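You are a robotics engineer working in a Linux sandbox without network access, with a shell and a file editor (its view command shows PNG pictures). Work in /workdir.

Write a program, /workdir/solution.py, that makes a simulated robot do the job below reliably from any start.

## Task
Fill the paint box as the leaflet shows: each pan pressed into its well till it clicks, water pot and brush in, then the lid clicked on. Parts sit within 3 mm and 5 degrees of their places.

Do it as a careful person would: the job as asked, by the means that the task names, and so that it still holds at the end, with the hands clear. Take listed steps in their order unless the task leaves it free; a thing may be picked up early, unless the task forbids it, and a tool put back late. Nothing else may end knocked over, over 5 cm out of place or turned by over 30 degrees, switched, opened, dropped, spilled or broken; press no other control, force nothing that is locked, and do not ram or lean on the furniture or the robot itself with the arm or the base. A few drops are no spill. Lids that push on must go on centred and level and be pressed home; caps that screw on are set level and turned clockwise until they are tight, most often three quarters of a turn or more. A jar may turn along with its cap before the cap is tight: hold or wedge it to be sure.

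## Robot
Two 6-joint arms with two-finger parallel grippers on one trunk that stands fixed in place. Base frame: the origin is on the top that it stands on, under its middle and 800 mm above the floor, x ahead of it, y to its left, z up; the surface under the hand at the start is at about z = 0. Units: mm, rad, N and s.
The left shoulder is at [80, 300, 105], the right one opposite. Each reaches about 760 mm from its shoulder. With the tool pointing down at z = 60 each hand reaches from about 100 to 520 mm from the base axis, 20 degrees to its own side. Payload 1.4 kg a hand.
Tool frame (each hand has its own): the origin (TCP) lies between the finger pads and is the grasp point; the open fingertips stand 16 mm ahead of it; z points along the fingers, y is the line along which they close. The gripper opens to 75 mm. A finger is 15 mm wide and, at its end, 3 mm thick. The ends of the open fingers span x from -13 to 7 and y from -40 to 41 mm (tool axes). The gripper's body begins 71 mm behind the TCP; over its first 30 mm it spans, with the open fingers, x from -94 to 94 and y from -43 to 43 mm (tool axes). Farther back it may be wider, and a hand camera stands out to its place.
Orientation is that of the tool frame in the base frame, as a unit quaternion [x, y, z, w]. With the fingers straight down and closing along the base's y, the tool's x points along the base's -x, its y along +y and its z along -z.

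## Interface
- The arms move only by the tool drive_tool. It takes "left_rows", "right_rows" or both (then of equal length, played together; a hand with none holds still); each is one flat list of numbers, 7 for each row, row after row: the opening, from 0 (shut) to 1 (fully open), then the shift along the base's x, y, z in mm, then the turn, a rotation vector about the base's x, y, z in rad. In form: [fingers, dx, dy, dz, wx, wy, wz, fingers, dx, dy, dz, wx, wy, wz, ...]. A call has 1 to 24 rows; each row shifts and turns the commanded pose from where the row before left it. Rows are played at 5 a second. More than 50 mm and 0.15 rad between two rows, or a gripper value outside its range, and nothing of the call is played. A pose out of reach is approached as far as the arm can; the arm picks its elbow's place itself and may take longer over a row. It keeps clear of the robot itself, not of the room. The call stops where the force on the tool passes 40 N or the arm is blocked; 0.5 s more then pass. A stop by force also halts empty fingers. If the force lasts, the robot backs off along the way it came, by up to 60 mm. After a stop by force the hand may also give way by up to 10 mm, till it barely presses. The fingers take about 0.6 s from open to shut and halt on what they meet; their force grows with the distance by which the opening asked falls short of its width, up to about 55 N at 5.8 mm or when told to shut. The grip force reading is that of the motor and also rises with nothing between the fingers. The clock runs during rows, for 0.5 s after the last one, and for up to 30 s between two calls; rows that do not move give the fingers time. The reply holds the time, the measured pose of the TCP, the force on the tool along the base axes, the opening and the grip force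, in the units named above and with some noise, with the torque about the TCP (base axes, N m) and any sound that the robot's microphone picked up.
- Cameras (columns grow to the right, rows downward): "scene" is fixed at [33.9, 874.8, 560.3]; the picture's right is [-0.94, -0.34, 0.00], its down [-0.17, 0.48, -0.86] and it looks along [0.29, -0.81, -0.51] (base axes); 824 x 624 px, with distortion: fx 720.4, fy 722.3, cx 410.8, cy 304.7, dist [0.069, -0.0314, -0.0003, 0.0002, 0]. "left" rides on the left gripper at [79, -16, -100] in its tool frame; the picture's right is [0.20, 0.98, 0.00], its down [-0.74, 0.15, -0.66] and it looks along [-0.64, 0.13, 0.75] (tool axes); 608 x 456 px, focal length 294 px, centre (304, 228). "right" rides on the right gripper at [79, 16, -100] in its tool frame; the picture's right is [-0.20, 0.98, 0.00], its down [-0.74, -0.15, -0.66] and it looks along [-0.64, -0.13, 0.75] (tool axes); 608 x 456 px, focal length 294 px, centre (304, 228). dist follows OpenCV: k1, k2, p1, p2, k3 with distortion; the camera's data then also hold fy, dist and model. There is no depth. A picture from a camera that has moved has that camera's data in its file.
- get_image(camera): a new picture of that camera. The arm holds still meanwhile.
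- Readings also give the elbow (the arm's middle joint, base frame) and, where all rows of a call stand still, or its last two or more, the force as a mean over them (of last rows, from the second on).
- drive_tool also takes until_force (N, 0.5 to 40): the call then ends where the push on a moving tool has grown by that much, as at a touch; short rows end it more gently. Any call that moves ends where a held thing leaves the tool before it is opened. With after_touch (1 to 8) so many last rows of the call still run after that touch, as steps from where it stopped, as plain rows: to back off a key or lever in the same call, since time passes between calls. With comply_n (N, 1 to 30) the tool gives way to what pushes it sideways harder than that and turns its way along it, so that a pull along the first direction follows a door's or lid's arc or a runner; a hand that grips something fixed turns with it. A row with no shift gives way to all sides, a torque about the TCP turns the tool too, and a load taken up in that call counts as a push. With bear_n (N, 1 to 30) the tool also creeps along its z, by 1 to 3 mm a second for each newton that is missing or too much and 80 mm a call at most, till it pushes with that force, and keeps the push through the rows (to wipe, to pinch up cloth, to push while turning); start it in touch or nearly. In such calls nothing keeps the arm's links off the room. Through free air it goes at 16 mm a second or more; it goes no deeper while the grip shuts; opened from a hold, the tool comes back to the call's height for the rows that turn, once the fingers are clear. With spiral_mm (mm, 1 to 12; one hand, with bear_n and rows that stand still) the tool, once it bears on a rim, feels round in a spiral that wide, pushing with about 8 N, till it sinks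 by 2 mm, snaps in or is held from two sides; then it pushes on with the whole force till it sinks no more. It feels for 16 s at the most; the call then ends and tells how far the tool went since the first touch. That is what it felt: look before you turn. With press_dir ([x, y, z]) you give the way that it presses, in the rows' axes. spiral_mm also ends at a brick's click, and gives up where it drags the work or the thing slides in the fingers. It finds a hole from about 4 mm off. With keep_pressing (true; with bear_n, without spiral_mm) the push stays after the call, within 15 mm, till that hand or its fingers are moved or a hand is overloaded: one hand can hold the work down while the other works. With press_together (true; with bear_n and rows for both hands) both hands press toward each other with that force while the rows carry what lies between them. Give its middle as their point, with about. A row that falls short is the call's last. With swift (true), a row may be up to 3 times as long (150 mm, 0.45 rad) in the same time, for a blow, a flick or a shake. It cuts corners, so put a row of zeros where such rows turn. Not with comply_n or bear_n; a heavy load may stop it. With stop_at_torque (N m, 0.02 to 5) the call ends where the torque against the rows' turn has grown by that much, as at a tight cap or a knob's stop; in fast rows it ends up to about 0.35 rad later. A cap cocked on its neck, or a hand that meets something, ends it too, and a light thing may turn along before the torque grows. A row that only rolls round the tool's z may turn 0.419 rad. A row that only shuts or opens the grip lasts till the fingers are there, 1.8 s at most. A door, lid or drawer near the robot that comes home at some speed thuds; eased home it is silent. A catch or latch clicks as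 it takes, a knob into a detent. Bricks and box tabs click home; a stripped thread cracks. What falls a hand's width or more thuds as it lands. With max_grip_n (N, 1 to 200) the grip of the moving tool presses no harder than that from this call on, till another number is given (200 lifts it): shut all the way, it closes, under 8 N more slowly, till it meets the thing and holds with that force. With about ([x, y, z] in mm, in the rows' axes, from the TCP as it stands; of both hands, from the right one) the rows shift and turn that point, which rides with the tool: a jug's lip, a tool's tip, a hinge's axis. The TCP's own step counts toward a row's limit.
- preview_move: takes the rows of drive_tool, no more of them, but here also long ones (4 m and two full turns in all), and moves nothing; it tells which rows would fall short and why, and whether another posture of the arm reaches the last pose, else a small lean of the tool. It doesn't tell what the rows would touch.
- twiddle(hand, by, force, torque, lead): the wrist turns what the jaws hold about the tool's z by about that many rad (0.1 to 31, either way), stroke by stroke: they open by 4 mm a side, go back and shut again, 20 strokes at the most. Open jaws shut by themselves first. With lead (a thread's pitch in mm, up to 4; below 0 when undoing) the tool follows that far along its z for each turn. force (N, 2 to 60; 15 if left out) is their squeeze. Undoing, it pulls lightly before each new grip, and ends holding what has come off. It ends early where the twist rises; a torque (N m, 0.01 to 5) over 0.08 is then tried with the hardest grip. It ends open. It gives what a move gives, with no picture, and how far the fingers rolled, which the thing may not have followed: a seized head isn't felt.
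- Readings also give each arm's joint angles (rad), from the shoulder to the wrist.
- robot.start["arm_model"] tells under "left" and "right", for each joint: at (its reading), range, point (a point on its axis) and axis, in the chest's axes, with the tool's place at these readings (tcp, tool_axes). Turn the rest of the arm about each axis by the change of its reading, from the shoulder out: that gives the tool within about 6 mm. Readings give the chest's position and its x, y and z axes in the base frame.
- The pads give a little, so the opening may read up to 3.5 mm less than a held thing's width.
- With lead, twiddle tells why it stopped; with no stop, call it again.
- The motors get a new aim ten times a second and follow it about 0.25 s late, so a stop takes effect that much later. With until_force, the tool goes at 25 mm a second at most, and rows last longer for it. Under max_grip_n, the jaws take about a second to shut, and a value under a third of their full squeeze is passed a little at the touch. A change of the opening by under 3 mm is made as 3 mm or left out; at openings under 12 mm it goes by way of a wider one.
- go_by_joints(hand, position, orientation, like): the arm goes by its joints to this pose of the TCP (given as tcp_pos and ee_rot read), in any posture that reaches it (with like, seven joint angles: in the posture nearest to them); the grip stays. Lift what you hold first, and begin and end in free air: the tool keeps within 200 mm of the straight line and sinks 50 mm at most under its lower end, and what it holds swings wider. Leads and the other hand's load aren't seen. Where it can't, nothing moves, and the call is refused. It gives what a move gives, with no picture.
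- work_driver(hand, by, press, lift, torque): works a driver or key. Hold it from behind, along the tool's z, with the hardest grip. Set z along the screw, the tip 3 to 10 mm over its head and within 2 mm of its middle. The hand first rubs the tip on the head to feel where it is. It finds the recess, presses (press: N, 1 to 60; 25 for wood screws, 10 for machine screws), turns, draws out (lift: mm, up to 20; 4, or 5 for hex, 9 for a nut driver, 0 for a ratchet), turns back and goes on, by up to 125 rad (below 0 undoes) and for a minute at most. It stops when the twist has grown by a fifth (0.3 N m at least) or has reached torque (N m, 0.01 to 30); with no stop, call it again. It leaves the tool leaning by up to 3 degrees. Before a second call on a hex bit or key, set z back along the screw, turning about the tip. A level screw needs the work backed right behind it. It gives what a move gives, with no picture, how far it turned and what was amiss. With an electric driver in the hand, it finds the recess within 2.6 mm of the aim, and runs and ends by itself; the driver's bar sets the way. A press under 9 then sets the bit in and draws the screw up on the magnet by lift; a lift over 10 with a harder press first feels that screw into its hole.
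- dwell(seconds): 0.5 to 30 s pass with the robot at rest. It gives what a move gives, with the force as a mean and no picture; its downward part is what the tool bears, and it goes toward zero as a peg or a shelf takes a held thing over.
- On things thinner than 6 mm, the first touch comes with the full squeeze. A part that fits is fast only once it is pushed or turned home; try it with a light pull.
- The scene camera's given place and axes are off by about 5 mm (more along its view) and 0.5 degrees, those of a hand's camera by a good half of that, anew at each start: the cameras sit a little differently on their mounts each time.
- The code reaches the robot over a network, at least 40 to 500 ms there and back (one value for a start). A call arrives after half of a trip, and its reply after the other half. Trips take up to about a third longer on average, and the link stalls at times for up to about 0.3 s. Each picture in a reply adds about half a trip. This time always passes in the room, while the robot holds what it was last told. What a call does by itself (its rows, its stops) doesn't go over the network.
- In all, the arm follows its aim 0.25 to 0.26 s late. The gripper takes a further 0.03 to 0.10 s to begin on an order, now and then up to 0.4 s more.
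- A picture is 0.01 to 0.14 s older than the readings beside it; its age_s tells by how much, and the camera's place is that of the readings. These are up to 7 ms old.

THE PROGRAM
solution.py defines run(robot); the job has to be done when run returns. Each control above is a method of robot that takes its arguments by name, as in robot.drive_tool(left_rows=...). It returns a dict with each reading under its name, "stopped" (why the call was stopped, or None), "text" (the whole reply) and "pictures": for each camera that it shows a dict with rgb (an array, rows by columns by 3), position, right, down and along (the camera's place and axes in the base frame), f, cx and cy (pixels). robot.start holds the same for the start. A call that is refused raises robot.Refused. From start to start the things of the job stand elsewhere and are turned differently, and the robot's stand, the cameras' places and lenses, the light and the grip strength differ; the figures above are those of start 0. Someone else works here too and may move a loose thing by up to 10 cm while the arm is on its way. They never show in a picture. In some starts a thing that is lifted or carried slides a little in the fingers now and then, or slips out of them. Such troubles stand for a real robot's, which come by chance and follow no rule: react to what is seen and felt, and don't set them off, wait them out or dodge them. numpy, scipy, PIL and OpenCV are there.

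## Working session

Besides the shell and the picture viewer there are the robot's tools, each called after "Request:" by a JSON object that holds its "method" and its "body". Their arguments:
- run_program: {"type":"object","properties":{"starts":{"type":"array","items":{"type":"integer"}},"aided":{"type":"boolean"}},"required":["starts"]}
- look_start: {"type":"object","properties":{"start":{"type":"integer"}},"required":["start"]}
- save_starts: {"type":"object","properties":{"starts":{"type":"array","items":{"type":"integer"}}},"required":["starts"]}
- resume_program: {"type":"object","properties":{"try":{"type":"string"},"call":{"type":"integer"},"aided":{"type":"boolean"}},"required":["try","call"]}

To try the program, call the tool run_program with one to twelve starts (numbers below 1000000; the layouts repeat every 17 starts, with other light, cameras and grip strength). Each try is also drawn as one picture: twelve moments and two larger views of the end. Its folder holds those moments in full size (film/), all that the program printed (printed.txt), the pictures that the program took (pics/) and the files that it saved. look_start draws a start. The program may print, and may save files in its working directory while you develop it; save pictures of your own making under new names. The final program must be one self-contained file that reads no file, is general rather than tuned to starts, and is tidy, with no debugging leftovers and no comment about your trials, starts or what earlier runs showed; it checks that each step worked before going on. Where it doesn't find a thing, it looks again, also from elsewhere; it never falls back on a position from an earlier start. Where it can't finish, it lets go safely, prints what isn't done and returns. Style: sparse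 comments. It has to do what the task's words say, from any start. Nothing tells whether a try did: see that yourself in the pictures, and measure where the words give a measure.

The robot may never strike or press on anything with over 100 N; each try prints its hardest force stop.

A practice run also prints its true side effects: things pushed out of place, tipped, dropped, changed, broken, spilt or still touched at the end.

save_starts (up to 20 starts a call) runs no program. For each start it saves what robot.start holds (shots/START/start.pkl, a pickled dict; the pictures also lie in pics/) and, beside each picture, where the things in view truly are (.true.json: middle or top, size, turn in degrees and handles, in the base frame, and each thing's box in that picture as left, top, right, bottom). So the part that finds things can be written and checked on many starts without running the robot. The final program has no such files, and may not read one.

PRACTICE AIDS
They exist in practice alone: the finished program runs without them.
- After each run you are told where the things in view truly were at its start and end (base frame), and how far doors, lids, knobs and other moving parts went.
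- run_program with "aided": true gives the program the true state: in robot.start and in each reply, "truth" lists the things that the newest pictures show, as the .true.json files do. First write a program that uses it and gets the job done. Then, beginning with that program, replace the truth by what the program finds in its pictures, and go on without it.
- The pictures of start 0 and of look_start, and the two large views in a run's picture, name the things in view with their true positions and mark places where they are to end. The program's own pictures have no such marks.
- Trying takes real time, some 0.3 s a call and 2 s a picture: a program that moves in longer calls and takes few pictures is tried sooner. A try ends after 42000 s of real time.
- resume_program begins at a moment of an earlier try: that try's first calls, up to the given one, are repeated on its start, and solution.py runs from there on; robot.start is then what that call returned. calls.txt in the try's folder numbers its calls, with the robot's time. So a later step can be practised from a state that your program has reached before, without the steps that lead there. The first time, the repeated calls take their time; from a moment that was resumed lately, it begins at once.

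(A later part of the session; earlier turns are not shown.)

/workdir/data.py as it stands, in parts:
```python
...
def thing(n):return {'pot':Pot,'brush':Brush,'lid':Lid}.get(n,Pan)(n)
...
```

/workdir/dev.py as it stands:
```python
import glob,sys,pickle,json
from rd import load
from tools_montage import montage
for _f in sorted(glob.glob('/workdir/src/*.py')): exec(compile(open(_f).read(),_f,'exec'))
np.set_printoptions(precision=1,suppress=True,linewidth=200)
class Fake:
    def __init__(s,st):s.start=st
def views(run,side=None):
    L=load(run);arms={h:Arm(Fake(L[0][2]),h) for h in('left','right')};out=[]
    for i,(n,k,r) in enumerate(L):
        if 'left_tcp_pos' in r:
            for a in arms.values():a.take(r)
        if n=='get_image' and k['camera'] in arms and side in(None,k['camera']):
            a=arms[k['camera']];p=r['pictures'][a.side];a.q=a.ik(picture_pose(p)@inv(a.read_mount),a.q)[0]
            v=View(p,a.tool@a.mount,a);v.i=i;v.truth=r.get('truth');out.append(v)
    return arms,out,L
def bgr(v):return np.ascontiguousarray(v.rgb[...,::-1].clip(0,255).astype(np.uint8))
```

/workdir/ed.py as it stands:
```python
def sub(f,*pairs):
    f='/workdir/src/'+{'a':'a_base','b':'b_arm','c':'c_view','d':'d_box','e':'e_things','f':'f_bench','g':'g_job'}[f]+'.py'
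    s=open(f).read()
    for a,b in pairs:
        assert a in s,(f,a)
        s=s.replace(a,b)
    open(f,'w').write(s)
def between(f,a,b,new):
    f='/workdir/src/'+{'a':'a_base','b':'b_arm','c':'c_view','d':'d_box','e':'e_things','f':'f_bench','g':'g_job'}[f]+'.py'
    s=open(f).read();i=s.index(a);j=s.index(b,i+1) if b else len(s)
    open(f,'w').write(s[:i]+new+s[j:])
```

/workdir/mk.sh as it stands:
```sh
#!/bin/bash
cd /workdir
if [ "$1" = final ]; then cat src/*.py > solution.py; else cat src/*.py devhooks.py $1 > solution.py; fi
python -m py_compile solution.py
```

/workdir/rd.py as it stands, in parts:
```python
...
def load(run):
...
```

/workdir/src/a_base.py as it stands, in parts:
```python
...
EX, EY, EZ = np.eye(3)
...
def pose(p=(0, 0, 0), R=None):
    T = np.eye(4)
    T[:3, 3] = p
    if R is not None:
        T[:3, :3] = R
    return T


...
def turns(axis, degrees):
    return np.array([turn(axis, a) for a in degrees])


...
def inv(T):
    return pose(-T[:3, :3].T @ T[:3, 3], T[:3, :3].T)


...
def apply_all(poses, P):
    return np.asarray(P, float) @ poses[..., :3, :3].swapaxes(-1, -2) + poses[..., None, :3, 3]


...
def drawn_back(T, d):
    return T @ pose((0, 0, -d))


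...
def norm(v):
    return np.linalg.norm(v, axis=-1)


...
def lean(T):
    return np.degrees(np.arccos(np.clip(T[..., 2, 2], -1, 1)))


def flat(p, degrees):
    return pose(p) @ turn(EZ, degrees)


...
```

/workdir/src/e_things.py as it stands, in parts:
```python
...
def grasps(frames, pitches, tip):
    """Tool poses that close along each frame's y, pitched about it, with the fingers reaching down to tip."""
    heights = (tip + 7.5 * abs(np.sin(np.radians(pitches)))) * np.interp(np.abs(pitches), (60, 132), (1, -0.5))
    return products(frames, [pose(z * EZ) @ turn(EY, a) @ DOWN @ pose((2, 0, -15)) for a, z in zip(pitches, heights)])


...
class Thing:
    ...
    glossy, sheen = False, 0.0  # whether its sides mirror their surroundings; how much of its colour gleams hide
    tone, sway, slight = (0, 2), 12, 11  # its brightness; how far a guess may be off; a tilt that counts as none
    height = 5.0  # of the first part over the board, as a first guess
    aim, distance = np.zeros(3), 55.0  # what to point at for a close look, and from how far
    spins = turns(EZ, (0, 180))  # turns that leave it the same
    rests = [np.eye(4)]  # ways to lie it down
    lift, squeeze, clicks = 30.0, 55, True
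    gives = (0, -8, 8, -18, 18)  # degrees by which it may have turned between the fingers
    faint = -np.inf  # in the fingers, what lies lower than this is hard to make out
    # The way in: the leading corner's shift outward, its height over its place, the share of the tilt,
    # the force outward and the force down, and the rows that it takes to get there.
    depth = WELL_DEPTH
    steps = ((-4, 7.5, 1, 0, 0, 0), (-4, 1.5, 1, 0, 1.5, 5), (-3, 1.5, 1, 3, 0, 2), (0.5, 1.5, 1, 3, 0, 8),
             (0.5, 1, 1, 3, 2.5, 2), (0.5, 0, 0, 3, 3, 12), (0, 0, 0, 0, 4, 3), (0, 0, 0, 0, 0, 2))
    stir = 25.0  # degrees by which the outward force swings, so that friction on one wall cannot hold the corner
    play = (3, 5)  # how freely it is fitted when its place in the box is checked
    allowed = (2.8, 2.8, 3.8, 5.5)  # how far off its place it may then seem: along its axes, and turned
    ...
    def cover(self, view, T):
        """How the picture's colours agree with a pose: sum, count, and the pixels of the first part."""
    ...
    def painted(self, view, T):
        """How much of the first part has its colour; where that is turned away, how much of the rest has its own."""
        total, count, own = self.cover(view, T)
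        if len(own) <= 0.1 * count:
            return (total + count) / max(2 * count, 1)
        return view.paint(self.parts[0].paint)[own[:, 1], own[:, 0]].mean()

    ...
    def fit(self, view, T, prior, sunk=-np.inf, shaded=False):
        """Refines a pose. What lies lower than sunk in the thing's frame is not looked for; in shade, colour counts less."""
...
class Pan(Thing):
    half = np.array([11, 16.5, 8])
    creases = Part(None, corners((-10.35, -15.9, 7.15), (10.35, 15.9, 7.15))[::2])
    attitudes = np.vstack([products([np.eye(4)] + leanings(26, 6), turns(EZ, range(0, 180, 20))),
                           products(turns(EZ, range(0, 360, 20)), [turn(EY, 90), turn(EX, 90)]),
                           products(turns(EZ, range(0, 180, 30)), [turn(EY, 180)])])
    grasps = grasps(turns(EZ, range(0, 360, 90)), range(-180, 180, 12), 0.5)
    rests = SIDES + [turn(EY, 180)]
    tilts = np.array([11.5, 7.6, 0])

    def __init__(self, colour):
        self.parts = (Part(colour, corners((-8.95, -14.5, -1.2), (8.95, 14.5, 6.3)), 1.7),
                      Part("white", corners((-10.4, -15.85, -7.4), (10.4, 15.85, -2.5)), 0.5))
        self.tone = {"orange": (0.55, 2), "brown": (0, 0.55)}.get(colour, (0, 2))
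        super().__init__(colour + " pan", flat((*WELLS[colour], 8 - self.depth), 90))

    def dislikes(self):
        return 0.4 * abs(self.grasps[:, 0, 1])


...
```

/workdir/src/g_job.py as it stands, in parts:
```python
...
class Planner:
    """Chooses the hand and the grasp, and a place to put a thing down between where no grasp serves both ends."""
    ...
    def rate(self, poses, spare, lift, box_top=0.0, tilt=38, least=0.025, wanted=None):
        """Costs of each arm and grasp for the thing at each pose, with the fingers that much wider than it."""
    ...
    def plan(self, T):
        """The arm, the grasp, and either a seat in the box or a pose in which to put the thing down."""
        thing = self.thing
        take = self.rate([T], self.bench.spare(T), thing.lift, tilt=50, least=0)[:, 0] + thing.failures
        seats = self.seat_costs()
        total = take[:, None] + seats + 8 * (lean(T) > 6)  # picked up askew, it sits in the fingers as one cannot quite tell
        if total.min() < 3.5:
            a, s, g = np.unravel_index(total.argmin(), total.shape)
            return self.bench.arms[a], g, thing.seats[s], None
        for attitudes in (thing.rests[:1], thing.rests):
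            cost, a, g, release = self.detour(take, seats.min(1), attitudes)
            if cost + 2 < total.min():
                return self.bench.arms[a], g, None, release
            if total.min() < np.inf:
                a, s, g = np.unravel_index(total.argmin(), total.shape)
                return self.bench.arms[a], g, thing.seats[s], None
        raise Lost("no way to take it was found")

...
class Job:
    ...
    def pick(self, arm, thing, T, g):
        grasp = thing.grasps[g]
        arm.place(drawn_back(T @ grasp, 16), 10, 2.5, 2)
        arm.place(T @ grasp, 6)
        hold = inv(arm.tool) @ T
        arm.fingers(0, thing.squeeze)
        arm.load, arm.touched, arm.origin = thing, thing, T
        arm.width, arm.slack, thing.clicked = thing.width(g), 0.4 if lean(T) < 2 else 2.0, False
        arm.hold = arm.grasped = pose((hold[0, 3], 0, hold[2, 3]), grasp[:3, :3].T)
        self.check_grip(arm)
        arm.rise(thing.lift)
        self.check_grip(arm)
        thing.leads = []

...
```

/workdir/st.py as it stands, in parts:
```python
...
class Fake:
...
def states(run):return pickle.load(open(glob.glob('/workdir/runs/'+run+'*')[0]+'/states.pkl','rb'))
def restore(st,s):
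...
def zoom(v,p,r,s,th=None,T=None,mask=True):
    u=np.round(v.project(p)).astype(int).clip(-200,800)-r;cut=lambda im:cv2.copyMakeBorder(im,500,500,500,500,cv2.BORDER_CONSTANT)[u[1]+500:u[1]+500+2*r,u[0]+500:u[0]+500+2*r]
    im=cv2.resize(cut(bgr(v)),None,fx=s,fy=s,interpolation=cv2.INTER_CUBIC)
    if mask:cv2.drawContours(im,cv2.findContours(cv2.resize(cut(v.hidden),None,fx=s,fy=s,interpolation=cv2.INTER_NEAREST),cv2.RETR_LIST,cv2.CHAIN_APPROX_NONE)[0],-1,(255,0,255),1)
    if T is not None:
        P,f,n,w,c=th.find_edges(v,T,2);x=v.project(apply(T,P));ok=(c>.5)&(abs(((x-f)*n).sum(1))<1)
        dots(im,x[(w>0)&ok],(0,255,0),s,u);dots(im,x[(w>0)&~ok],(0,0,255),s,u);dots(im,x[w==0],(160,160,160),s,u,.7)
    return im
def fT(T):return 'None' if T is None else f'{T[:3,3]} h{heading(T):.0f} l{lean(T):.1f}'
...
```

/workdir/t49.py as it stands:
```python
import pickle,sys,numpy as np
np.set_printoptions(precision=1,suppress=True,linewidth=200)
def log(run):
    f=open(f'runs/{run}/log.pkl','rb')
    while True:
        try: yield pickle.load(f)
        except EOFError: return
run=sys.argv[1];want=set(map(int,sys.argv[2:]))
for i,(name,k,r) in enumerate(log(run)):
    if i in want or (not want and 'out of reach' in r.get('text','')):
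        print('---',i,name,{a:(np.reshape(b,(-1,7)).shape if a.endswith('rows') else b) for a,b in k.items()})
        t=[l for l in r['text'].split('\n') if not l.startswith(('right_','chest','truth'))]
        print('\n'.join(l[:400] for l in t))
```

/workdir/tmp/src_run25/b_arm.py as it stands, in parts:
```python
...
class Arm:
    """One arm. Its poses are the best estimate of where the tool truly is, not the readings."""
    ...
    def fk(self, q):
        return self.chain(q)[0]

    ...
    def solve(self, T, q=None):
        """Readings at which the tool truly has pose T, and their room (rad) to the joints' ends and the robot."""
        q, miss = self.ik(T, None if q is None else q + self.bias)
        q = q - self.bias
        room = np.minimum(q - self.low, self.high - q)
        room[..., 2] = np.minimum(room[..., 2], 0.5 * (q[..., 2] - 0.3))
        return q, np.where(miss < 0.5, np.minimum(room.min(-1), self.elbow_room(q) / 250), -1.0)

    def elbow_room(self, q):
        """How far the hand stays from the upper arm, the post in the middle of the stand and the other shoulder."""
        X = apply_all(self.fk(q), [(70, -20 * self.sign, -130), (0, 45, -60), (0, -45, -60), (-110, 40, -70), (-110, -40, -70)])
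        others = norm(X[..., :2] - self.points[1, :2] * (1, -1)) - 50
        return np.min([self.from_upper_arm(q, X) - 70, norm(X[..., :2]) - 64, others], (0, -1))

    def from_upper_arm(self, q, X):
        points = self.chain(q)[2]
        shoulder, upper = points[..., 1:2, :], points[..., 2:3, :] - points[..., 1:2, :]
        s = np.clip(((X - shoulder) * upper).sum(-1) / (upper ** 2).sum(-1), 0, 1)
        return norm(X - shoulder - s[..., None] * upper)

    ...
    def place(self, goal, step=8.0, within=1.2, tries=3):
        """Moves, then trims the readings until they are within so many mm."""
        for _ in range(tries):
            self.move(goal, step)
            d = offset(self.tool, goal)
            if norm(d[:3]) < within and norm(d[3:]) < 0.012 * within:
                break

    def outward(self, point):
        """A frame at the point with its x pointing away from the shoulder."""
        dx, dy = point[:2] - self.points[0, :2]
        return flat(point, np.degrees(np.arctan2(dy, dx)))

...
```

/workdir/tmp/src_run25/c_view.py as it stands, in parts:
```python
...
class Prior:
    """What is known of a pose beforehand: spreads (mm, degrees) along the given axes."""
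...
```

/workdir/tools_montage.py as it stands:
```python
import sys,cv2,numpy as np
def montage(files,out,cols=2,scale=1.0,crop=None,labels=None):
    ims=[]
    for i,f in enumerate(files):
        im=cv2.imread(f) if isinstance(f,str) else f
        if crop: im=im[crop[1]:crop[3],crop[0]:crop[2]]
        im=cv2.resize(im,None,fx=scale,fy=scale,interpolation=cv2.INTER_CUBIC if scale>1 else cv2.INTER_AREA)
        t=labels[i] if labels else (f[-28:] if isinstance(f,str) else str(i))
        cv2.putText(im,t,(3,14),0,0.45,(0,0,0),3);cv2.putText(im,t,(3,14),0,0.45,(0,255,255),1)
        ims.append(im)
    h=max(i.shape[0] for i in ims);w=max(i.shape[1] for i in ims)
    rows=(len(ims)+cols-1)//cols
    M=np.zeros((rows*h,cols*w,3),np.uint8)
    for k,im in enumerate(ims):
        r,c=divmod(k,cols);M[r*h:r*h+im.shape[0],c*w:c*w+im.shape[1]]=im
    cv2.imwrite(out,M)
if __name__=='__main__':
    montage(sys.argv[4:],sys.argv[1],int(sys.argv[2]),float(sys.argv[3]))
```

```bash
cd /workdir && python t49.py 027_start111 89 90 98 106 435 | grep -v -E "^(time|left_wrist|left_finger|left_elbow)" | cut -c1-330; cat t53.py
```

```text
--- 89 drive_tool {'left_rows': (3, 7)}
left_tcp_pos: [144.6, 252.2, 37.2]
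left_ee_rot: [0.117, 0.958, -0.029, -0.259]
left_force: [4.2, -1.4, -1.0]
left_mean force: [3.83, -2.65, -0.29]
left_joint angles: [0.281, 0.086, 0.0, 2.334, 1.234, 1.436, 0.003]
left joints allow a turn about the tool's z of: [0.0, -1.745]
--- 90 drive_tool {'left_rows': (5, 7)}
left_tcp_pos: [144.7, 252.1, 36.7]
left_ee_rot: [0.117, 0.959, -0.029, -0.258]
left_force: [4.2, -1.6, -0.3]
left_joint angles: [0.281, 0.086, 0.0, 2.335, 1.23, 1.436, 0.002]
left hand out of reach, approached as far as the arm can: row 1 (row 1: the arm would meet the robot's body; short by 4.0 mm and 0.0 rad)
left joints allow a turn about the tool's z of: [0.0, -1.745]
--- 98 drive_tool {'left_rows': (5, 7)}
left_tcp_pos: [145.3, 251.8, 36.5]
left_ee_rot: [0.113, 0.96, -0.03, -0.254]
left_force: [3.9, -2.0, -0.5]
left_joint angles: [0.279, 0.079, 0.0, 2.337, 1.225, 1.436, 0.009]
left hand out of reach, approached as far as the arm can: row 1 (row 1: the arm would meet the robot's body; short by 4.0 mm and 0.0 rad)
left joints allow a turn about the tool's z of: [0.0, -1.745]
--- 106 drive_tool {'left_rows': (5, 7)}
left_tcp_pos: [133.0, 250.0, 34.4]
left_ee_rot: [0.105, 0.983, 0.02, -0.152]
left_force: [0.2, -1.4, 2.5]
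left_joint angles: [0.407, -0.171, 0.0, 2.456, 1.161, 1.518, 0.187]
left hand out of reach, approached as far as the arm can: row 2 (row 2: the arm would meet the robot's body; short by 3.0 mm and 0.0 rad)
left joints allow a turn about the tool's z of: [0.0, -0.524]
--- 435 drive_tool {'left_rows': (5, 7)}
left_tcp_pos: [141.7, 251.1, 33.9]
left_ee_rot: [0.109, 0.959, -0.023, -0.259]
left_force: [0.8, -0.3, 2.4]
left_joint angles: [0.291, 0.086, 0.0, 2.347, 1.218, 1.44, 0.03]
left hand out of reach, approached as far as the arm can: row 1 (row 1: the arm would meet the robot's body; short by 3.0 mm and 0.017 rad)
left joints allow a turn about the tool's z of: [0.0, -1.745]
from dev import *
import time
NAMES={'water pot':'little','brush':'short','lid':'paint box lid'}
k=9;rng=np.random.default_rng(0)
st=pickle.load(open(f'shots/{k}/start.pkl','rb'));tr={}
for f in glob.glob(f'shots/{k}/**/*.true.json',recursive=True):
    j=json.load(open(f));j=j['things'] if isinstance(j,dict) else j
    for t in j:tr[t['name']]=t
b=Bench(Fake(st));get=lambda th:[t for n,t in tr.items() if n.startswith(NAMES.get(th.name,th.name.split()[0]))][0]
c=get(b.things[9])['centre'];b.calibration=Calibration(b.arms,flat((c[0]-125,c[1],28),0));b.board=flat((c[0]-75,c[1],0),0)
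for th in b.things:
    t=get(th);T=flat(t['centre'],t['yaw']+(90 if th.name=='lid' else 0))
    if th.name=='lid':T=raised(T,-10)
    if th.name=='brush':T=flat(t['centre'],0)
    elif t['tilt']>80:T=T@turn(EY,90)
    th.leads=[Sighting(T,1,1,T[:3,3])]
b.things[0].seated=True;th=b.things[1];T0=b.where(th);print(T0.round(2))
for n in range(24):
    T=nudged(T0,np.r_[rng.normal(0,4,2),rng.normal(0,2),rng.normal(0,.04,3)]);b.arms[0].bias=rng.normal(0,.02,6)
    take=Planner(b,th).rate([T],14,30,tilt=50,least=0)[0,0]
    g=np.flatnonzero(np.isfinite(take))
    print(T[:3,3].round(),[(int(i),round(th.width(i)),round(180-lean(T@th.grasps[i])),round(float(take[i]),1)) for i in g])
```

```bash
cd /workdir && (python grab.py 027_start104 250 & python grab.py 027_start111 112; wait) 2>&1 | tail -3
```

```text
pink pan: it is not where it was
pink pan: it is not where it was
83 states
```

```bash
cd /workdir && cat > t59.py <<'E'
"""collects left-arm configurations near self-collision: stops and free ones"""
from st import *
import re
stops=[];free=[];arm=None
for run in sorted(glob.glob('runs/0[12][0-9]_*')):
    try:f=open(run+'/log.pkl','rb')
    except FileNotFoundError:continue
    while True:
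        try:n,k,r=pickle.load(f)
        except Exception:break
        if n=='start':
            if 'arm_model' in r and arm is None:arm=Arm(Fake(r),'left')
            continue
        if n!='drive_tool' or 'left_rows' not in k or 'left_joint angles' not in r:continue
        q=np.array(r['left_joint angles'])[arm.used]
        m=re.search(r"would meet[^)]*",r['text'])
        if m:stops.append((run[5:],q,r['left_tcp_pos'],m[0][11:]))
        elif arm.elbow_room(q)<14:free.append((run[5:],q,r['left_tcp_pos']))
pickle.dump((stops,free),open('tmp/selfcol.pkl','wb'))
np.set_printoptions(precision=2)
def parts(q):
    X=apply_all(arm.fk(q),[(70,-20,-130),(0,45,-60),(0,-45,-60),(-110,40,-70),(-110,-40,-70)]);return (arm.from_upper_arm(q,X)-70)[:3].round(),(norm(X[:,:2])-64).min().round()
last=None
for r,q,p,m in stops:
    if last is None or abs(q-last).max()>.03:print('STOP',r,q,p,parts(q),m[:50])
    last=q
for r,q,p in sorted(free,key=lambda x:arm.elbow_room(x[1]))[:22]:print('free',r,q,p,parts(q))
print(arm.low,arm.high,arm.points)
E
python t59.py | sed 's/array//g;s/np.float64//g' | cut -c1-190
```

```text
STOP 010_start26 [ 0.78 -0.54  2.3   1.34  1.55 -0.3 ] [140.6, 233.7, 102.8] (([ 1., 53., 24.]), (133.0)) the robot's body; short by 13.0 mm and 0.035 rad
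STOP 012_start17 [-0.09 -0.38  2.34  1.18  1.57 -0.37] [190.7, 327.0, 71.8] (([ 5., 73., 33.]), (271.0)) the robot's body; short by 6.0 mm and 0.0 rad
STOP 014_start9 [ 0.54 -0.59  2.21  1.47  1.55 -0.1 ] [136.7, 254.7, 130.5] (([ 8., 45., 38.]), (182.0)) the robot's body; short by 7.0 mm and 0.052 rad
STOP 014_start9 [ 0.63 -0.59  2.23  1.47  1.56 -0.08] [129.5, 251.3, 125.4] (([ 5., 40., 33.]), (175.0)) the robot's body; short by 8.0 mm and 0.122 rad
STOP 014_start9 [ 0.58 -0.59  2.21  1.46  1.54 -0.1 ] [137.4, 249.2, 129.3] (([ 8., 46., 39.]), (179.0)) the robot's body; short by 6.0 mm and 0.035 rad
STOP 017_start9 [0.36 0.41 2.23 1.41 1.47 0.12] [127.6, 251.1, 48.8] (([20., 33., 58.]), (192.0)) the robot's body; short by 4.0 mm and 0.017 rad
STOP 019_start64 [ 0.61 -0.31  2.29  1.17  1.53 -0.11] [175.7, 217.1, 73.1] (([10., 68., 59.]), (173.0)) the robot's body; short by 3.0 mm and 0.07 rad
STOP 020_start70 [ 0.08 -0.31  2.3   1.13  1.58 -0.12] [210.6, 295.1, 70.5] (([11., 76., 62.]), (254.0)) the robot's body; short by 3.0 mm and 0.07 rad
STOP 024_start115 [ 0.06 -0.23  2.33  1.31  1.48 -0.45] [161.5, 297.3, 67.9] (([ 3., 55., 19.]), (242.0)) the robot's body; short by 0.0 mm and 0.087 rad
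STOP 024_start115 [ 0.05 -0.23  2.32  1.3   1.48 -0.42] [163.2, 297.8, 67.9] (([ 3., 56., 22.]), (243.0)) the robot's body; short by 1.0 mm and 0.087 rad
STOP 024_start145 [0.31 0.45 2.21 1.44 1.45 0.03] [130.0, 254.6, 52.5] (([16., 37., 55.]), (201.0)) the robot's body; short by 5.0 mm and 0.017 rad
STOP 024_start145 [0.31 0.4  2.24 1.38 1.45 0.04] [130.1, 254.3, 43.7] (([14., 37., 56.]), (200.0)) the robot's body; short by 4.0 mm and 0.017 rad
STOP 025_start102 [-0.24 -0.07  2.3   1.14  1.57 -0.05] [189.1, 334.2, 41.2] (([11., 69., 62.]), (282.0)) the robot's body; short by 5.0 mm and 0.0 rad
STOP 025_start102 [-0.43  0.19  2.3   1.26  1.59 -0.04] [143.5, 343.9, 33.1] (([ 5., 52., 46.]), (305.0)) the robot's body; short by 9.0 mm and 0.035 rad
STOP 026_start111 [0.3  0.06 2.35 1.22 1.45 0.04] [142.1, 251.9, 36.1] (([ 4., 33., 51.]), (198.0)) the robot's body; short by 7.0 mm and 0.017 rad
STOP 027_start111 [0.28 0.09 2.33 1.23 1.44 0.  ] [144.7, 252.1, 36.7] (([ 5., 37., 52.]), (202.0)) the robot's body; short by 4.0 mm and 0.0 rad
STOP 027_start111 [ 0.41 -0.17  2.46  1.16  1.52  0.19] [133.0, 250.0, 34.4] (([ 0., 13., 40.]), (182.0)) the robot's body; short by 3.0 mm and 0.0 rad
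STOP 027_start111 [0.29 0.09 2.35 1.22 1.44 0.03] [141.7, 251.1, 33.9] (([ 5., 35., 52.]), (199.0)) the robot's body; short by 3.0 mm and 0.017 rad
free 027_start111 [ 0.43 -0.18  2.49  1.12  1.54  0.23] [129.9, 250.2, 26.7] (([-0., 10., 40.]), (179.0))
free 027_start111 [ 0.44 -0.2   2.49  1.12  1.53  0.23] [132.0, 248.6, 28.1] (([-0., 10., 41.]), (179.0))
free 027_start111 [ 0.43 -0.2   2.49  1.12  1.53  0.23] [131.8, 248.8, 28.2] (([-0., 10., 41.]), (179.0))
free 012_start30 [-0.13 -0.48  2.41  1.27  1.54  0.3 ] [154.0, 294.5, 71.7] (([13.,  3., 40.]), (209.0))
free 025_start111 [0.38 0.03 2.43 1.16 1.5  0.17] [127.0, 252.0, 24.3] (([ 3., 19., 46.]), (184.0))
free 025_start111 [0.39 0.04 2.43 1.16 1.5  0.17] [125.3, 252.9, 23.0] (([ 3., 18., 46.]), (184.0))
free 024_start145 [0.38 0.09 2.41 1.17 1.5  0.14] [126.4, 253.8, 22.4] (([ 3., 23., 47.]), (186.0))
free 025_start111 [0.38 0.03 2.43 1.16 1.5  0.17] [126.4, 252.1, 24.1] (([ 3., 18., 46.]), (184.0))
free 027_start111 [ 0.41 -0.19  2.43  1.19  1.52  0.19] [136.8, 248.6, 41.8] (([ 4., 14., 42.]), (183.0))
free 027_start111 [ 0.41 -0.21  2.41  1.24  1.52  0.19] [131.2, 251.1, 51.0] (([ 4., 10., 38.]), (182.0))
free 024_start145 [0.38 0.08 2.41 1.17 1.49 0.15] [127.5, 252.2, 22.5] (([ 4., 23., 48.]), (185.0))
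free 024_start145 [0.38 0.08 2.41 1.16 1.49 0.15] [127.8, 251.9, 22.2] (([ 4., 23., 48.]), (185.0))
free 014_start9 [ 0.63 -0.59  2.23  1.47  1.56 -0.08] [129.5, 251.4, 125.3] (([ 5., 40., 33.]), (175.0))
free 027_start111 [0.28 0.09 2.33 1.23 1.44 0.  ] [144.6, 252.2, 37.2] (([ 5., 37., 52.]), (202.0))
free 027_start111 [0.28 0.08 2.34 1.23 1.44 0.01] [145.3, 251.9, 36.5] (([ 5., 37., 53.]), (202.0))
free 014_start9 [ 0.61 -0.57  2.23  1.48  1.56 -0.07] [129.2, 253.9, 125.0] (([ 5., 39., 33.]), (178.0))
free 025_start102 [-0.42  0.12  2.27  1.33  1.59 -0.04] [143.7, 342.9, 52.8] (([ 5., 49., 42.]), (303.0))
free 025_start102 [-0.42  0.13  2.27  1.33  1.59 -0.04] [142.5, 342.1, 50.7] (([ 5., 48., 42.]), (303.0))
free 025_start102 [-0.43  0.12  2.27  1.33  1.59 -0.04] [143.0, 343.1, 52.1] (([ 5., 48., 42.]), (303.0))
free 025_start102 [-0.42  0.14  2.27  1.33  1.59 -0.04] [142.6, 342.5, 50.6] (([ 5., 49., 42.]), (303.0))
free 025_start102 [-0.43  0.14  2.27  1.33  1.59 -0.04] [142.7, 343.7, 50.8] (([ 5., 49., 42.]), (304.0))
free 025_start102 [-0.43  0.13  2.27  1.33  1.59 -0.04] [142.8, 342.8, 51.8] (([ 6., 48., 42.]), (303.0))
[-2.58 -1.54  0.03 -1.54  0.03 -2.06] [3.02 2.06 3.05 1.54 3.11 2.06] [[ 59.9 300.1  64.1]
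 [ 79.9 299.9 105. ]
 [191.9 298.9 344.1]
 [444.  296.6 353.4]
 [482.6 296.3 278.9]
 [442.6 296.3 244.1]]
```

```bash
cd /workdir && cat > t60.py <<'E'
from st import *
st,S=states('027_start111')
np.set_printoptions(precision=3)
for n in (82,86,88,96,104,110):
    j,b,a,v=restore(st,S[n]);th=b.named['orange pan'];T=S[n]['where'].get('orange pan')
    if T is None:continue
    take=Planner(b,th).rate([T],14,30,tilt=50,least=-0.04)[0,0]
    for g in np.flatnonzero(np.isfinite(take)):
        o=pose(T[:3,3])@turns(EZ,(-21,-14,-7,0,7,14,21))@pose(R=T[:3,:3])@th.grasps[g]
        q,r=a.solve(o)
        print(n,T[:3,3].round(),g,round(180-lean(T@th.grasps[g])),round(take[g],1),r*250,'roll',q[3,5].round(2))
st,S=states('027_start104');ims=[]
for n in (145,177,210):
    j,b,a,v=restore(st,S[n]);th=b.named['pink pan'];T=S[n]['where']['pink pan']
    s=th.fit(v,T,Prior(T,(4,4,1.5),2.8),shaded=True)
    print(n,fT(T),fT(s.T),s.mark,s.edges,th.painted(v,s.T),len(th.cover(v,s.T)[2]),th.cover(v,s.T)[:2])
    ims.append(zoom(v,T[:3,3],70,3,th,s.T))
cv2.imwrite('tmp/m.png',np.hstack(ims))
E
python t60.py
```

```text
82 [130. 250.  13.] 54 18 11.5 [ -0.126   4.635   5.747   0.256  -5.307 -10.849 -16.243] roll 0.35
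82 [130. 250.  13.] 55 30 1.4 [11.869 14.62  17.282 16.882 11.088  5.127 -0.922] roll 0.27
86 [129. 258.  14.] 55 36 13.2 [-2.569 -3.911 -5.151 -6.281 -7.302 -8.213 -9.017] roll -0.14
88 [130. 261.  10.] 85 31 11.6 [-4.363 -2.785 -1.103  0.648  2.433  4.213  5.954] roll 0.04
96 [130. 260.  11.] 85 30 11.3 [-4.606 -2.917 -1.115  0.761  2.675  4.587  6.459] roll 0.05
104 [129. 259.  13.] 83 10 11.6 [-25.135 -17.762 -10.279  -2.802  -7.217 -11.912 -16.589] roll 0.32
104 [129. 259.  13.] 84 21 2.5 [-9.652 -4.5    0.7    5.878  9.448  4.773 -0.081] roll 0.26
104 [129. 259.  13.] 85 33 1.6 [ 6.089  9.787 13.378 16.83  20.113 21.288 16.337] roll 0.22
110 [129. 259.  13.] 84 18 11.9 [-16.611 -12.164  -7.465  -2.621   2.28    3.012  -2.208] roll 0.19
110 [129. 259.  13.] 85 30 2.1 [ 0.165  3.241  6.313  9.341 12.287 15.115 14.428] roll 0.15
145 [315.337  96.544  18.016] h-160 l176.6 [315.682  95.763  18.408] h-160 l165.9 0.38965133179513783 22.549874820571404 0.0 1143 (-163.82470703125, 2266)
177 [317.917  96.047  11.38 ] h-157 l169.8 [318.849  99.467  13.07 ] h-158 l165.3 0.3459330536534158 19.880568394511045 0.0 1011 (-239.6693115234375, 2472)
210 [314.108  99.524  14.575] h-159 l175.8 [316.824  97.333  15.245] h-160 l177.1 0.2754073561932949 16.153735485214614 0.0 936 (-559.4322509765625, 2688)
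```

View /workdir/tmp/m.png

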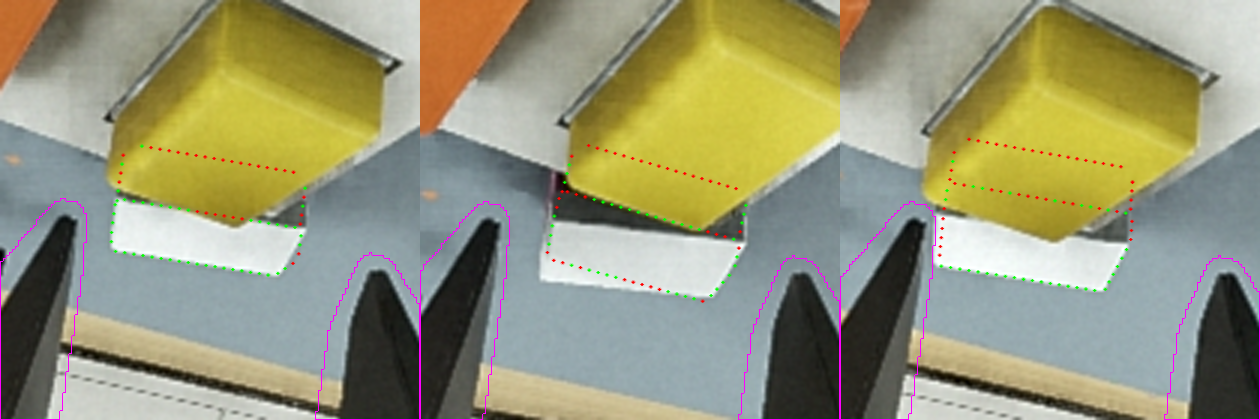

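```bash
cd /workdir && python - <<'E'
from ed import *
sub('e',
('''    faint = -np.inf''','''    leeway = ((0, 0),)  # shifts outward and turns by which a grasp at the end of the reach may be off
    faint = -np.inf'''),
('''    tilts = np.array([11.5, 7.6, 0])
''','''    leeway = ((0, 0), (1.5, 7), (1.5, -7), (3, 14), (3, -14))
    tilts = np.array([11.5, 7.6, 0])
'''))
sub('g',
('''        grasp = thing.grasps[g]
        arm.place(drawn_back(T @ grasp, 16), 10, 2.5, 2)
        arm.place(T @ grasp, 6)
''','''        grasp, F = thing.grasps[g], arm.outward(T[:3, 3])
        goals = np.array([F @ flat(shift * EX, skew) @ inv(F) @ T @ grasp for shift, skew in thing.leeway])
        goal = goals[np.argmax(np.minimum(arm.solve(goals)[1], 0.045) - 0.002 * np.arange(len(goals)))]
        arm.place(drawn_back(goal, 16), 10, 2.5, 2)
        arm.place(goal, 6)
'''),
("tilt=50, least=0)","tilt=50, least=-0.01)"))
E
cat > orangehook.py <<'E'

_stow=Job.stow
def _st(j,t):
    if t.name=='yellow pan':return
    _stow(j,t);raise _Cut
Job.stow=_st
E
./mk.sh orangehook.py
```

```text
(no output)
```

Request:
{"method": "run_program", "body": {"starts": [111,43,60,94,128,162], "aided": true}}

```text
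start 111: the program ran to its end; ended at 458 s after 185 calls; force stops 0; side effects: none; picture: runs/028_start111/film.png
truly, at the start (base frame, mm): little water pot middle [220.0, 103.0, 23.0], turned -90.0 degrees; short mop brush middle [360.0, -50.0, 23.0], turned 56.0 degrees; yellow paint pan middle [310.0, 149.0, 17.0], turned -103.0 degrees; orange paint pan middle [134.0, 253.0, 11.0], turned -14.0 degrees; red paint pan middle [309.0, 307.0, 8.0], turned 142.0 degrees; pink paint pan middle [273.0, 202.0, 17.0], turned 47.0 degrees; purple paint pan middle [146.0, 88.0, 14.0], turned 76.0 degrees; blue paint pan middle [426.0, 145.0, 12.0], turned -6.0 degrees; green paint pan middle [424.0, 201.0, 14.0], turned 94.0 degrees; brown paint pan middle [376.0, 329.0, 8.0], turned 9.0 degrees; paint box lid middle [281.0, -242.0, 37.0], turned 174.0 degrees; paint dish middle [500.0, -250.0, 11.0], turned 90.0 degrees; paint dish middle [510.0, -345.0, 11.0], turned 90.0 degrees; paint dish middle [500.0, -440.0, 11.0], turned 90.0 degrees; paint box leaflet middle [569.0, 150.0, 133.0], turned -94.0 degrees; dish of linseed oil middle [490.0, -130.0, 11.0], turned 90.0 degrees
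truly, at the end (base frame, mm): little water pot middle [220.0, 103.0, 23.0], turned -90.0 degrees; short mop brush middle [360.0, -50.0, 23.0], turned 56.0 degrees; yellow paint pan middle [310.0, 149.0, 17.0], turned -103.0 degrees; orange paint pan middle [268.0, -8.0, 30.0], turned 90.0 degrees; red paint pan middle [309.0, 307.0, 8.0], turned 142.0 degrees; pink paint pan middle [273.0, 202.0, 17.0], turned 47.0 degrees; purple paint pan middle [146.0, 88.0, 14.0], turned 76.0 degrees; green paint pan middle [424.0, 201.0, 14.0], turned 94.0 degrees; brown paint pan middle [376.0, 329.0, 8.0], turned 9.0 degrees; paint box lid middle [281.0, -242.0, 37.0], turned 174.0 degrees; porcelain paint box middle [235.0, -50.0, 19.0], turned -90.0 degrees; paint box board middle [285.0, -50.0, 11.0], turned -90.0 degrees; blunt pencil middle [314.0, -590.0, 3.0], turned 95.0 degrees; blunt pencil middle [342.0, -600.0, 3.0], turned 91.0 degrees; blunt pencil middle [370.0, -610.0, 3.0], turned 87.0 degrees; dish of linseed oil middle [490.0, -130.0, 11.0], turned 90.0 degrees
truly, parts that move: hair dryer switch turns from -12 (shut) to 12 (open) degrees: -12 at the start, -12 to -12 on the way, -12 at the end; sharpener button slides from 0 (shut) to 4 (open) mm: -0 at the start, -0 to -0 on the way, -0 at the end
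cut off

start 43: the program ran to its end; ended at 700 s after 272 calls; force stops 0; side effects: none; picture: runs/028_start43/film.png
truly, at the start (base frame, mm): little water pot middle [220.0, 103.0, 23.0], turned -90.0 degrees; short mop brush middle [360.0, -50.0, 23.0], turned 56.0 degrees; yellow paint pan middle [310.0, 149.0, 17.0], turned -103.0 degrees; orange paint pan middle [134.0, 253.0, 11.0], turned -14.0 degrees; red paint pan middle [309.0, 307.0, 8.0], turned 142.0 degrees; pink paint pan middle [273.0, 202.0, 17.0], turned 47.0 degrees; purple paint pan middle [146.0, 88.0, 14.0], turned 76.0 degrees; blue paint pan middle [426.0, 145.0, 12.0], turned -6.0 degrees; green paint pan middle [424.0, 201.0, 14.0], turned 94.0 degrees; brown paint pan middle [376.0, 329.0, 8.0], turned 9.0 degrees; paint box lid middle [281.0, -242.0, 37.0], turned 174.0 degrees; paint dish middle [500.0, -250.0, 11.0], turned 90.0 degrees; paint dish middle [510.0, -345.0, 11.0], turned 90.0 degrees; paint dish middle [500.0, -440.0, 11.0], turned 90.0 degrees; paint box leaflet middle [569.0, 150.0, 133.0], turned -94.0 degrees; dish of linseed oil middle [490.0, -130.0, 11.0], turned 90.0 degrees
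truly, at the end (base frame, mm): little water pot middle [219.0, 104.0, 23.0], turned -90.0 degrees; short mop brush middle [360.0, -50.0, 23.0], turned 56.0 degrees; yellow paint pan middle [310.0, 149.0, 17.0], turned -103.0 degrees; orange paint pan middle [268.0, -8.0, 30.0], turned 90.0 degrees; red paint pan middle [309.0, 307.0, 8.0], turned 142.0 degrees; pink paint pan middle [273.0, 202.0, 17.0], turned 47.0 degrees; purple paint pan middle [146.0, 88.0, 14.0], turned 76.0 degrees; blue paint pan middle [426.0, 145.0, 12.0], turned -6.0 degrees; green paint pan middle [424.0, 201.0, 14.0], turned 94.0 degrees; brown paint pan middle [376.0, 329.0, 8.0], turned 9.0 degrees; paint box lid middle [281.0, -242.0, 37.0], turned 174.0 degrees; porcelain paint box middle [235.0, -50.0, 19.0], turned -90.0 degrees; paint box board middle [285.0, -50.0, 11.0], turned -90.0 degrees; blunt pencil middle [314.0, -590.0, 3.0], turned 95.0 degrees; blunt pencil middle [342.0, -600.0, 3.0], turned 91.0 degrees; blunt pencil middle [370.0, -610.0, 3.0], turned 87.0 degrees
truly, parts that move: hair dryer switch turns from -12 (shut) to 12 (open) degrees: -12 at the start, -12 to -12 on the way, -12 at the end; sharpener button slides from 0 (shut) to 4 (open) mm: -0 at the start, -0 to -0 on the way, -0 at the end; shavings tray slides from 0 (shut) to 55 (open) mm: 0 at the start, 0 to 0 on the way, 0 at the end; staple gun lever turns from 0 (shut) to 22 (open) degrees: -0 at the start, -0 to -0 on the way, -0 at the end
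orange pan: the orange pan was not found
orange pan: the left hand was stopped: out of reach
cut off

start 60: the program ran to its end; ended at 695 s after 277 calls; force stops 0; side effects: none; picture: runs/028_start60/film.png
truly, at the start (base frame, mm): little water pot middle [220.0, 103.0, 23.0], turned -90.0 degrees; short mop brush middle [360.0, -50.0, 23.0], turned 56.0 degrees; yellow paint pan middle [310.0, 149.0, 17.0], turned -103.0 degrees; orange paint pan middle [134.0, 253.0, 11.0], turned -14.0 degrees; red paint pan middle [309.0, 307.0, 8.0], turned 142.0 degrees; pink paint pan middle [273.0, 202.0, 17.0], turned 47.0 degrees; purple paint pan middle [146.0, 88.0, 14.0], turned 76.0 degrees; blue paint pan middle [426.0, 145.0, 12.0], turned -6.0 degrees; green paint pan middle [424.0, 201.0, 14.0], turned 94.0 degrees; brown paint pan middle [376.0, 329.0, 8.0], turned 9.0 degrees; paint box lid middle [281.0, -242.0, 37.0], turned 174.0 degrees; paint dish middle [500.0, -250.0, 11.0], turned 90.0 degrees; paint dish middle [510.0, -345.0, 11.0], turned 90.0 degrees; paint dish middle [500.0, -440.0, 11.0], turned 90.0 degrees; paint box leaflet middle [569.0, 150.0, 133.0], turned -94.0 degrees; dish of linseed oil middle [490.0, -130.0, 11.0], turned 90.0 degrees
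truly, at the end (base frame, mm): little water pot middle [220.0, 103.0, 23.0], turned -90.0 degrees; short mop brush middle [360.0, -50.0, 23.0], turned 56.0 degrees; yellow paint pan middle [310.0, 149.0, 17.0], turned -103.0 degrees; orange paint pan middle [268.0, -8.0, 30.0], turned 90.0 degrees; red paint pan middle [309.0, 307.0, 8.0], turned 142.0 degrees; pink paint pan middle [273.0, 202.0, 17.0], turned 47.0 degrees; purple paint pan middle [146.0, 88.0, 14.0], turned 76.0 degrees; blue paint pan middle [426.0, 145.0, 12.0], turned -6.0 degrees; green paint pan middle [424.0, 201.0, 14.0], turned 94.0 degrees; brown paint pan middle [376.0, 329.0, 8.0], turned 9.0 degrees; paint box lid middle [281.0, -242.0, 37.0], turned 174.0 degrees; porcelain paint box middle [235.0, -50.0, 19.0], turned -90.0 degrees; paint box board middle [285.0, -50.0, 11.0], turned -90.0 degrees; blunt pencil middle [314.0, -590.0, 3.0], turned 95.0 degrees; blunt pencil middle [342.0, -600.0, 3.0], turned 91.0 degrees; blunt pencil middle [370.0, -610.0, 3.0], turned 87.0 degrees
truly, parts that move: hair dryer switch turns from -12 (shut) to 12 (open) degrees: -12 at the start, -12 to -12 on the way, -12 at the end; sharpener button slides from 0 (shut) to 4 (open) mm: -0 at the start, -0 to -0 on the way, -0 at the end; shavings tray slides from 0 (shut) to 55 (open) mm: 0 at the start, 0 to 0 on the way, 0 at the end; staple gun lever turns from 0 (shut) to 22 (open) degrees: -0 at the start, -0 to -0 on the way, -0 at the end
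orange pan: the orange pan was not found
cut off

start 94: the program ran to its end; ended at 365 s after 131 calls; force stops 0; side effects: none; picture: runs/028_start94/film.png
truly, at the start (base frame, mm): little water pot middle [220.0, 103.0, 23.0], turned -90.0 degrees; short mop brush middle [360.0, -50.0, 23.0], turned 56.0 degrees; yellow paint pan middle [310.0, 149.0, 17.0], turned -103.0 degrees; orange paint pan middle [134.0, 253.0, 11.0], turned -14.0 degrees; red paint pan middle [309.0, 307.0, 8.0], turned 142.0 degrees; pink paint pan middle [273.0, 202.0, 17.0], turned 47.0 degrees; purple paint pan middle [146.0, 88.0, 14.0], turned 76.0 degrees; blue paint pan middle [426.0, 145.0, 12.0], turned -6.0 degrees; green paint pan middle [424.0, 201.0, 14.0], turned 94.0 degrees; brown paint pan middle [376.0, 329.0, 8.0], turned 9.0 degrees; paint box lid middle [281.0, -242.0, 37.0], turned 174.0 degrees; paint dish middle [500.0, -250.0, 11.0], turned 90.0 degrees; paint dish middle [510.0, -345.0, 11.0], turned 90.0 degrees; paint dish middle [500.0, -440.0, 11.0], turned 90.0 degrees; paint box leaflet middle [569.0, 150.0, 133.0], turned -94.0 degrees; dish of linseed oil middle [490.0, -130.0, 11.0], turned 90.0 degrees
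truly, at the end (base frame, mm): little water pot middle [220.0, 103.0, 23.0], turned -90.0 degrees; short mop brush middle [360.0, -50.0, 23.0], turned 56.0 degrees; yellow paint pan middle [310.0, 149.0, 17.0], turned -103.0 degrees; orange paint pan middle [268.0, -8.0, 30.0], turned -91.0 degrees; red paint pan middle [309.0, 307.0, 8.0], turned 142.0 degrees; pink paint pan middle [273.0, 202.0, 17.0], turned 47.0 degrees; purple paint pan middle [146.0, 88.0, 14.0], turned 76.0 degrees; paint box lid middle [281.0, -242.0, 37.0], turned 174.0 degrees; porcelain paint box middle [235.0, -50.0, 19.0], turned -90.0 degrees; paint box board middle [285.0, -50.0, 11.0], turned -90.0 degrees; blunt pencil middle [314.0, -590.0, 3.0], turned 95.0 degrees; blunt pencil middle [342.0, -600.0, 3.0], turned 91.0 degrees; blunt pencil middle [370.0, -610.0, 3.0], turned 87.0 degrees; dish of linseed oil middle [490.0, -130.0, 11.0], turned 90.0 degrees; rinsing jar middle [220.0, -670.0, 50.0], turned 90.0 degrees; paint dish middle [500.0, -440.0, 11.0], turned 90.0 degrees
truly, parts that move: hair dryer switch turns from -12 (shut) to 12 (open) degrees: -12 at the start, -12 to -12 on the way, -12 at the end; sharpener button slides from 0 (shut) to 4 (open) mm: -0 at the start, -0 to -0 on the way, -0 at the end
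cut off

start 128: the program ran to its end; ended at 479 s after 195 calls; force stops 0; side effects: none; picture: runs/028_start128/film.png
truly, at the start (base frame, mm): little water pot middle [220.0, 103.0, 23.0], turned -90.0 degrees; short mop brush middle [360.0, -50.0, 23.0], turned 56.0 degrees; yellow paint pan middle [310.0, 149.0, 17.0], turned -103.0 degrees; orange paint pan middle [134.0, 253.0, 11.0], turned -14.0 degrees; red paint pan middle [309.0, 307.0, 8.0], turned 142.0 degrees; pink paint pan middle [273.0, 202.0, 17.0], turned 47.0 degrees; purple paint pan middle [146.0, 88.0, 14.0], turned 76.0 degrees; blue paint pan middle [426.0, 145.0, 12.0], turned -6.0 degrees; green paint pan middle [424.0, 201.0, 14.0], turned 94.0 degrees; brown paint pan middle [376.0, 329.0, 8.0], turned 9.0 degrees; paint box lid middle [281.0, -242.0, 37.0], turned 174.0 degrees; paint dish middle [500.0, -250.0, 11.0], turned 90.0 degrees; paint dish middle [510.0, -345.0, 11.0], turned 90.0 degrees; paint dish middle [500.0, -440.0, 11.0], turned 90.0 degrees; paint box leaflet middle [569.0, 150.0, 133.0], turned -94.0 degrees; dish of linseed oil middle [490.0, -130.0, 11.0], turned 90.0 degrees
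truly, at the end (base frame, mm): little water pot middle [220.0, 103.0, 23.0], turned -90.0 degrees; short mop brush middle [360.0, -50.0, 23.0], turned 56.0 degrees; yellow paint pan middle [310.0, 149.0, 17.0], turned -103.0 degrees; orange paint pan middle [268.0, -8.0, 30.0], turned 91.0 degrees; red paint pan middle [309.0, 307.0, 8.0], turned 142.0 degrees; pink paint pan middle [273.0, 202.0, 17.0], turned 47.0 degrees; purple paint pan middle [146.0, 88.0, 14.0], turned 76.0 degrees; brown paint pan middle [376.0, 329.0, 8.0], turned 9.0 degrees; paint box lid middle [281.0, -242.0, 37.0], turned 174.0 degrees; porcelain paint box middle [235.0, -50.0, 19.0], turned -90.0 degrees; paint box board middle [285.0, -50.0, 11.0], turned -90.0 degrees; blunt pencil middle [314.0, -590.0, 3.0], turned 95.0 degrees; blunt pencil middle [342.0, -600.0, 3.0], turned 91.0 degrees; dish of linseed oil middle [490.0, -130.0, 11.0], turned 90.0 degrees; blunt pencil middle [370.0, -610.0, 3.0], turned 87.0 degrees; rinsing jar middle [220.0, -670.0, 50.0], turned 90.0 degrees
truly, parts that move: hair dryer switch turns from -12 (shut) to 12 (open) degrees: -12 at the start, -12 to -12 on the way, -12 at the end; sharpener button slides from 0 (shut) to 4 (open) mm: -0 at the start, -0 to -0 on the way, -0 at the end; shavings tray slides from 0 (shut) to 55 (open) mm: 0 at the start, 0 to 0 on the way, 0 at the end; staple gun lever turns from 0 (shut) to 22 (open) degrees: -0 at the start, -0 to -0 on the way, -0 at the end
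cut off

start 162: the program ran to its end; ended at 650 s after 216 calls; force stops 0; side effects: none; picture: runs/028_start162/film.png
truly, at the start (base frame, mm): little water pot middle [220.0, 103.0, 23.0], turned -90.0 degrees; short mop brush middle [360.0, -50.0, 23.0], turned 56.0 degrees; yellow paint pan middle [310.0, 149.0, 17.0], turned -103.0 degrees; orange paint pan middle [134.0, 253.0, 11.0], turned -14.0 degrees; red paint pan middle [309.0, 307.0, 8.0], turned 142.0 degrees; pink paint pan middle [273.0, 202.0, 17.0], turned 47.0 degrees; blue paint pan middle [426.0, 145.0, 12.0], turned -6.0 degrees; green paint pan middle [424.0, 201.0, 14.0], turned 94.0 degrees; brown paint pan middle [376.0, 329.0, 8.0], turned 9.0 degrees; paint box lid middle [281.0, -242.0, 37.0], turned 174.0 degrees; paint dish middle [500.0, -250.0, 11.0], turned 90.0 degrees; paint dish middle [510.0, -345.0, 11.0], turned 90.0 degrees; paint dish middle [500.0, -440.0, 11.0], turned 90.0 degrees; paint box leaflet middle [569.0, 150.0, 133.0], turned -94.0 degrees; dish of linseed oil middle [490.0, -130.0, 11.0], turned 90.0 degrees; varnish tub middle [615.0, -290.0, 30.0], turned -90.0 degrees
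truly, at the end (base frame, mm): little water pot middle [220.0, 103.0, 23.0], turned -90.0 degrees; short mop brush middle [360.0, -50.0, 23.0], turned 56.0 degrees; yellow paint pan middle [310.0, 149.0, 17.0], turned -103.0 degrees; orange paint pan middle [130.0, 346.0, 11.0], turned -11.0 degrees; red paint pan middle [309.0, 307.0, 8.0], turned 142.0 degrees; pink paint pan middle [273.0, 202.0, 17.0], turned 47.0 degrees; blue paint pan middle [426.0, 145.0, 12.0], turned -6.0 degrees; green paint pan middle [424.0, 201.0, 14.0], turned 94.0 degrees; brown paint pan middle [376.0, 329.0, 8.0], turned 9.0 degrees; paint box lid middle [281.0, -242.0, 37.0], turned 174.0 degrees; porcelain paint box middle [235.0, -50.0, 19.0], turned -90.0 degrees; paint box board middle [285.0, -50.0, 11.0], turned -90.0 degrees; hair dryer switch middle [468.0, 512.0, 51.0], turned to -12.0 degrees (shut -12.0, open 12.0); paint dish middle [500.0, -250.0, 11.0], turned 90.0 degrees; dish of linseed oil middle [490.0, -130.0, 11.0], turned 90.0 degrees; hair dryer middle [483.0, 468.0, 36.0], turned -90.0 degrees
truly, parts that move: hair dryer switch turns from -12 (shut) to 12 (open) degrees: -12 at the start, -12 to -12 on the way, -12 at the end; sharpener button slides from 0 (shut) to 4 (open) mm: -0 at the start, -0 to -0 on the way, -0 at the end
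orange pan: the orange pan was not found
orange pan: the orange pan was not found
cut off
```

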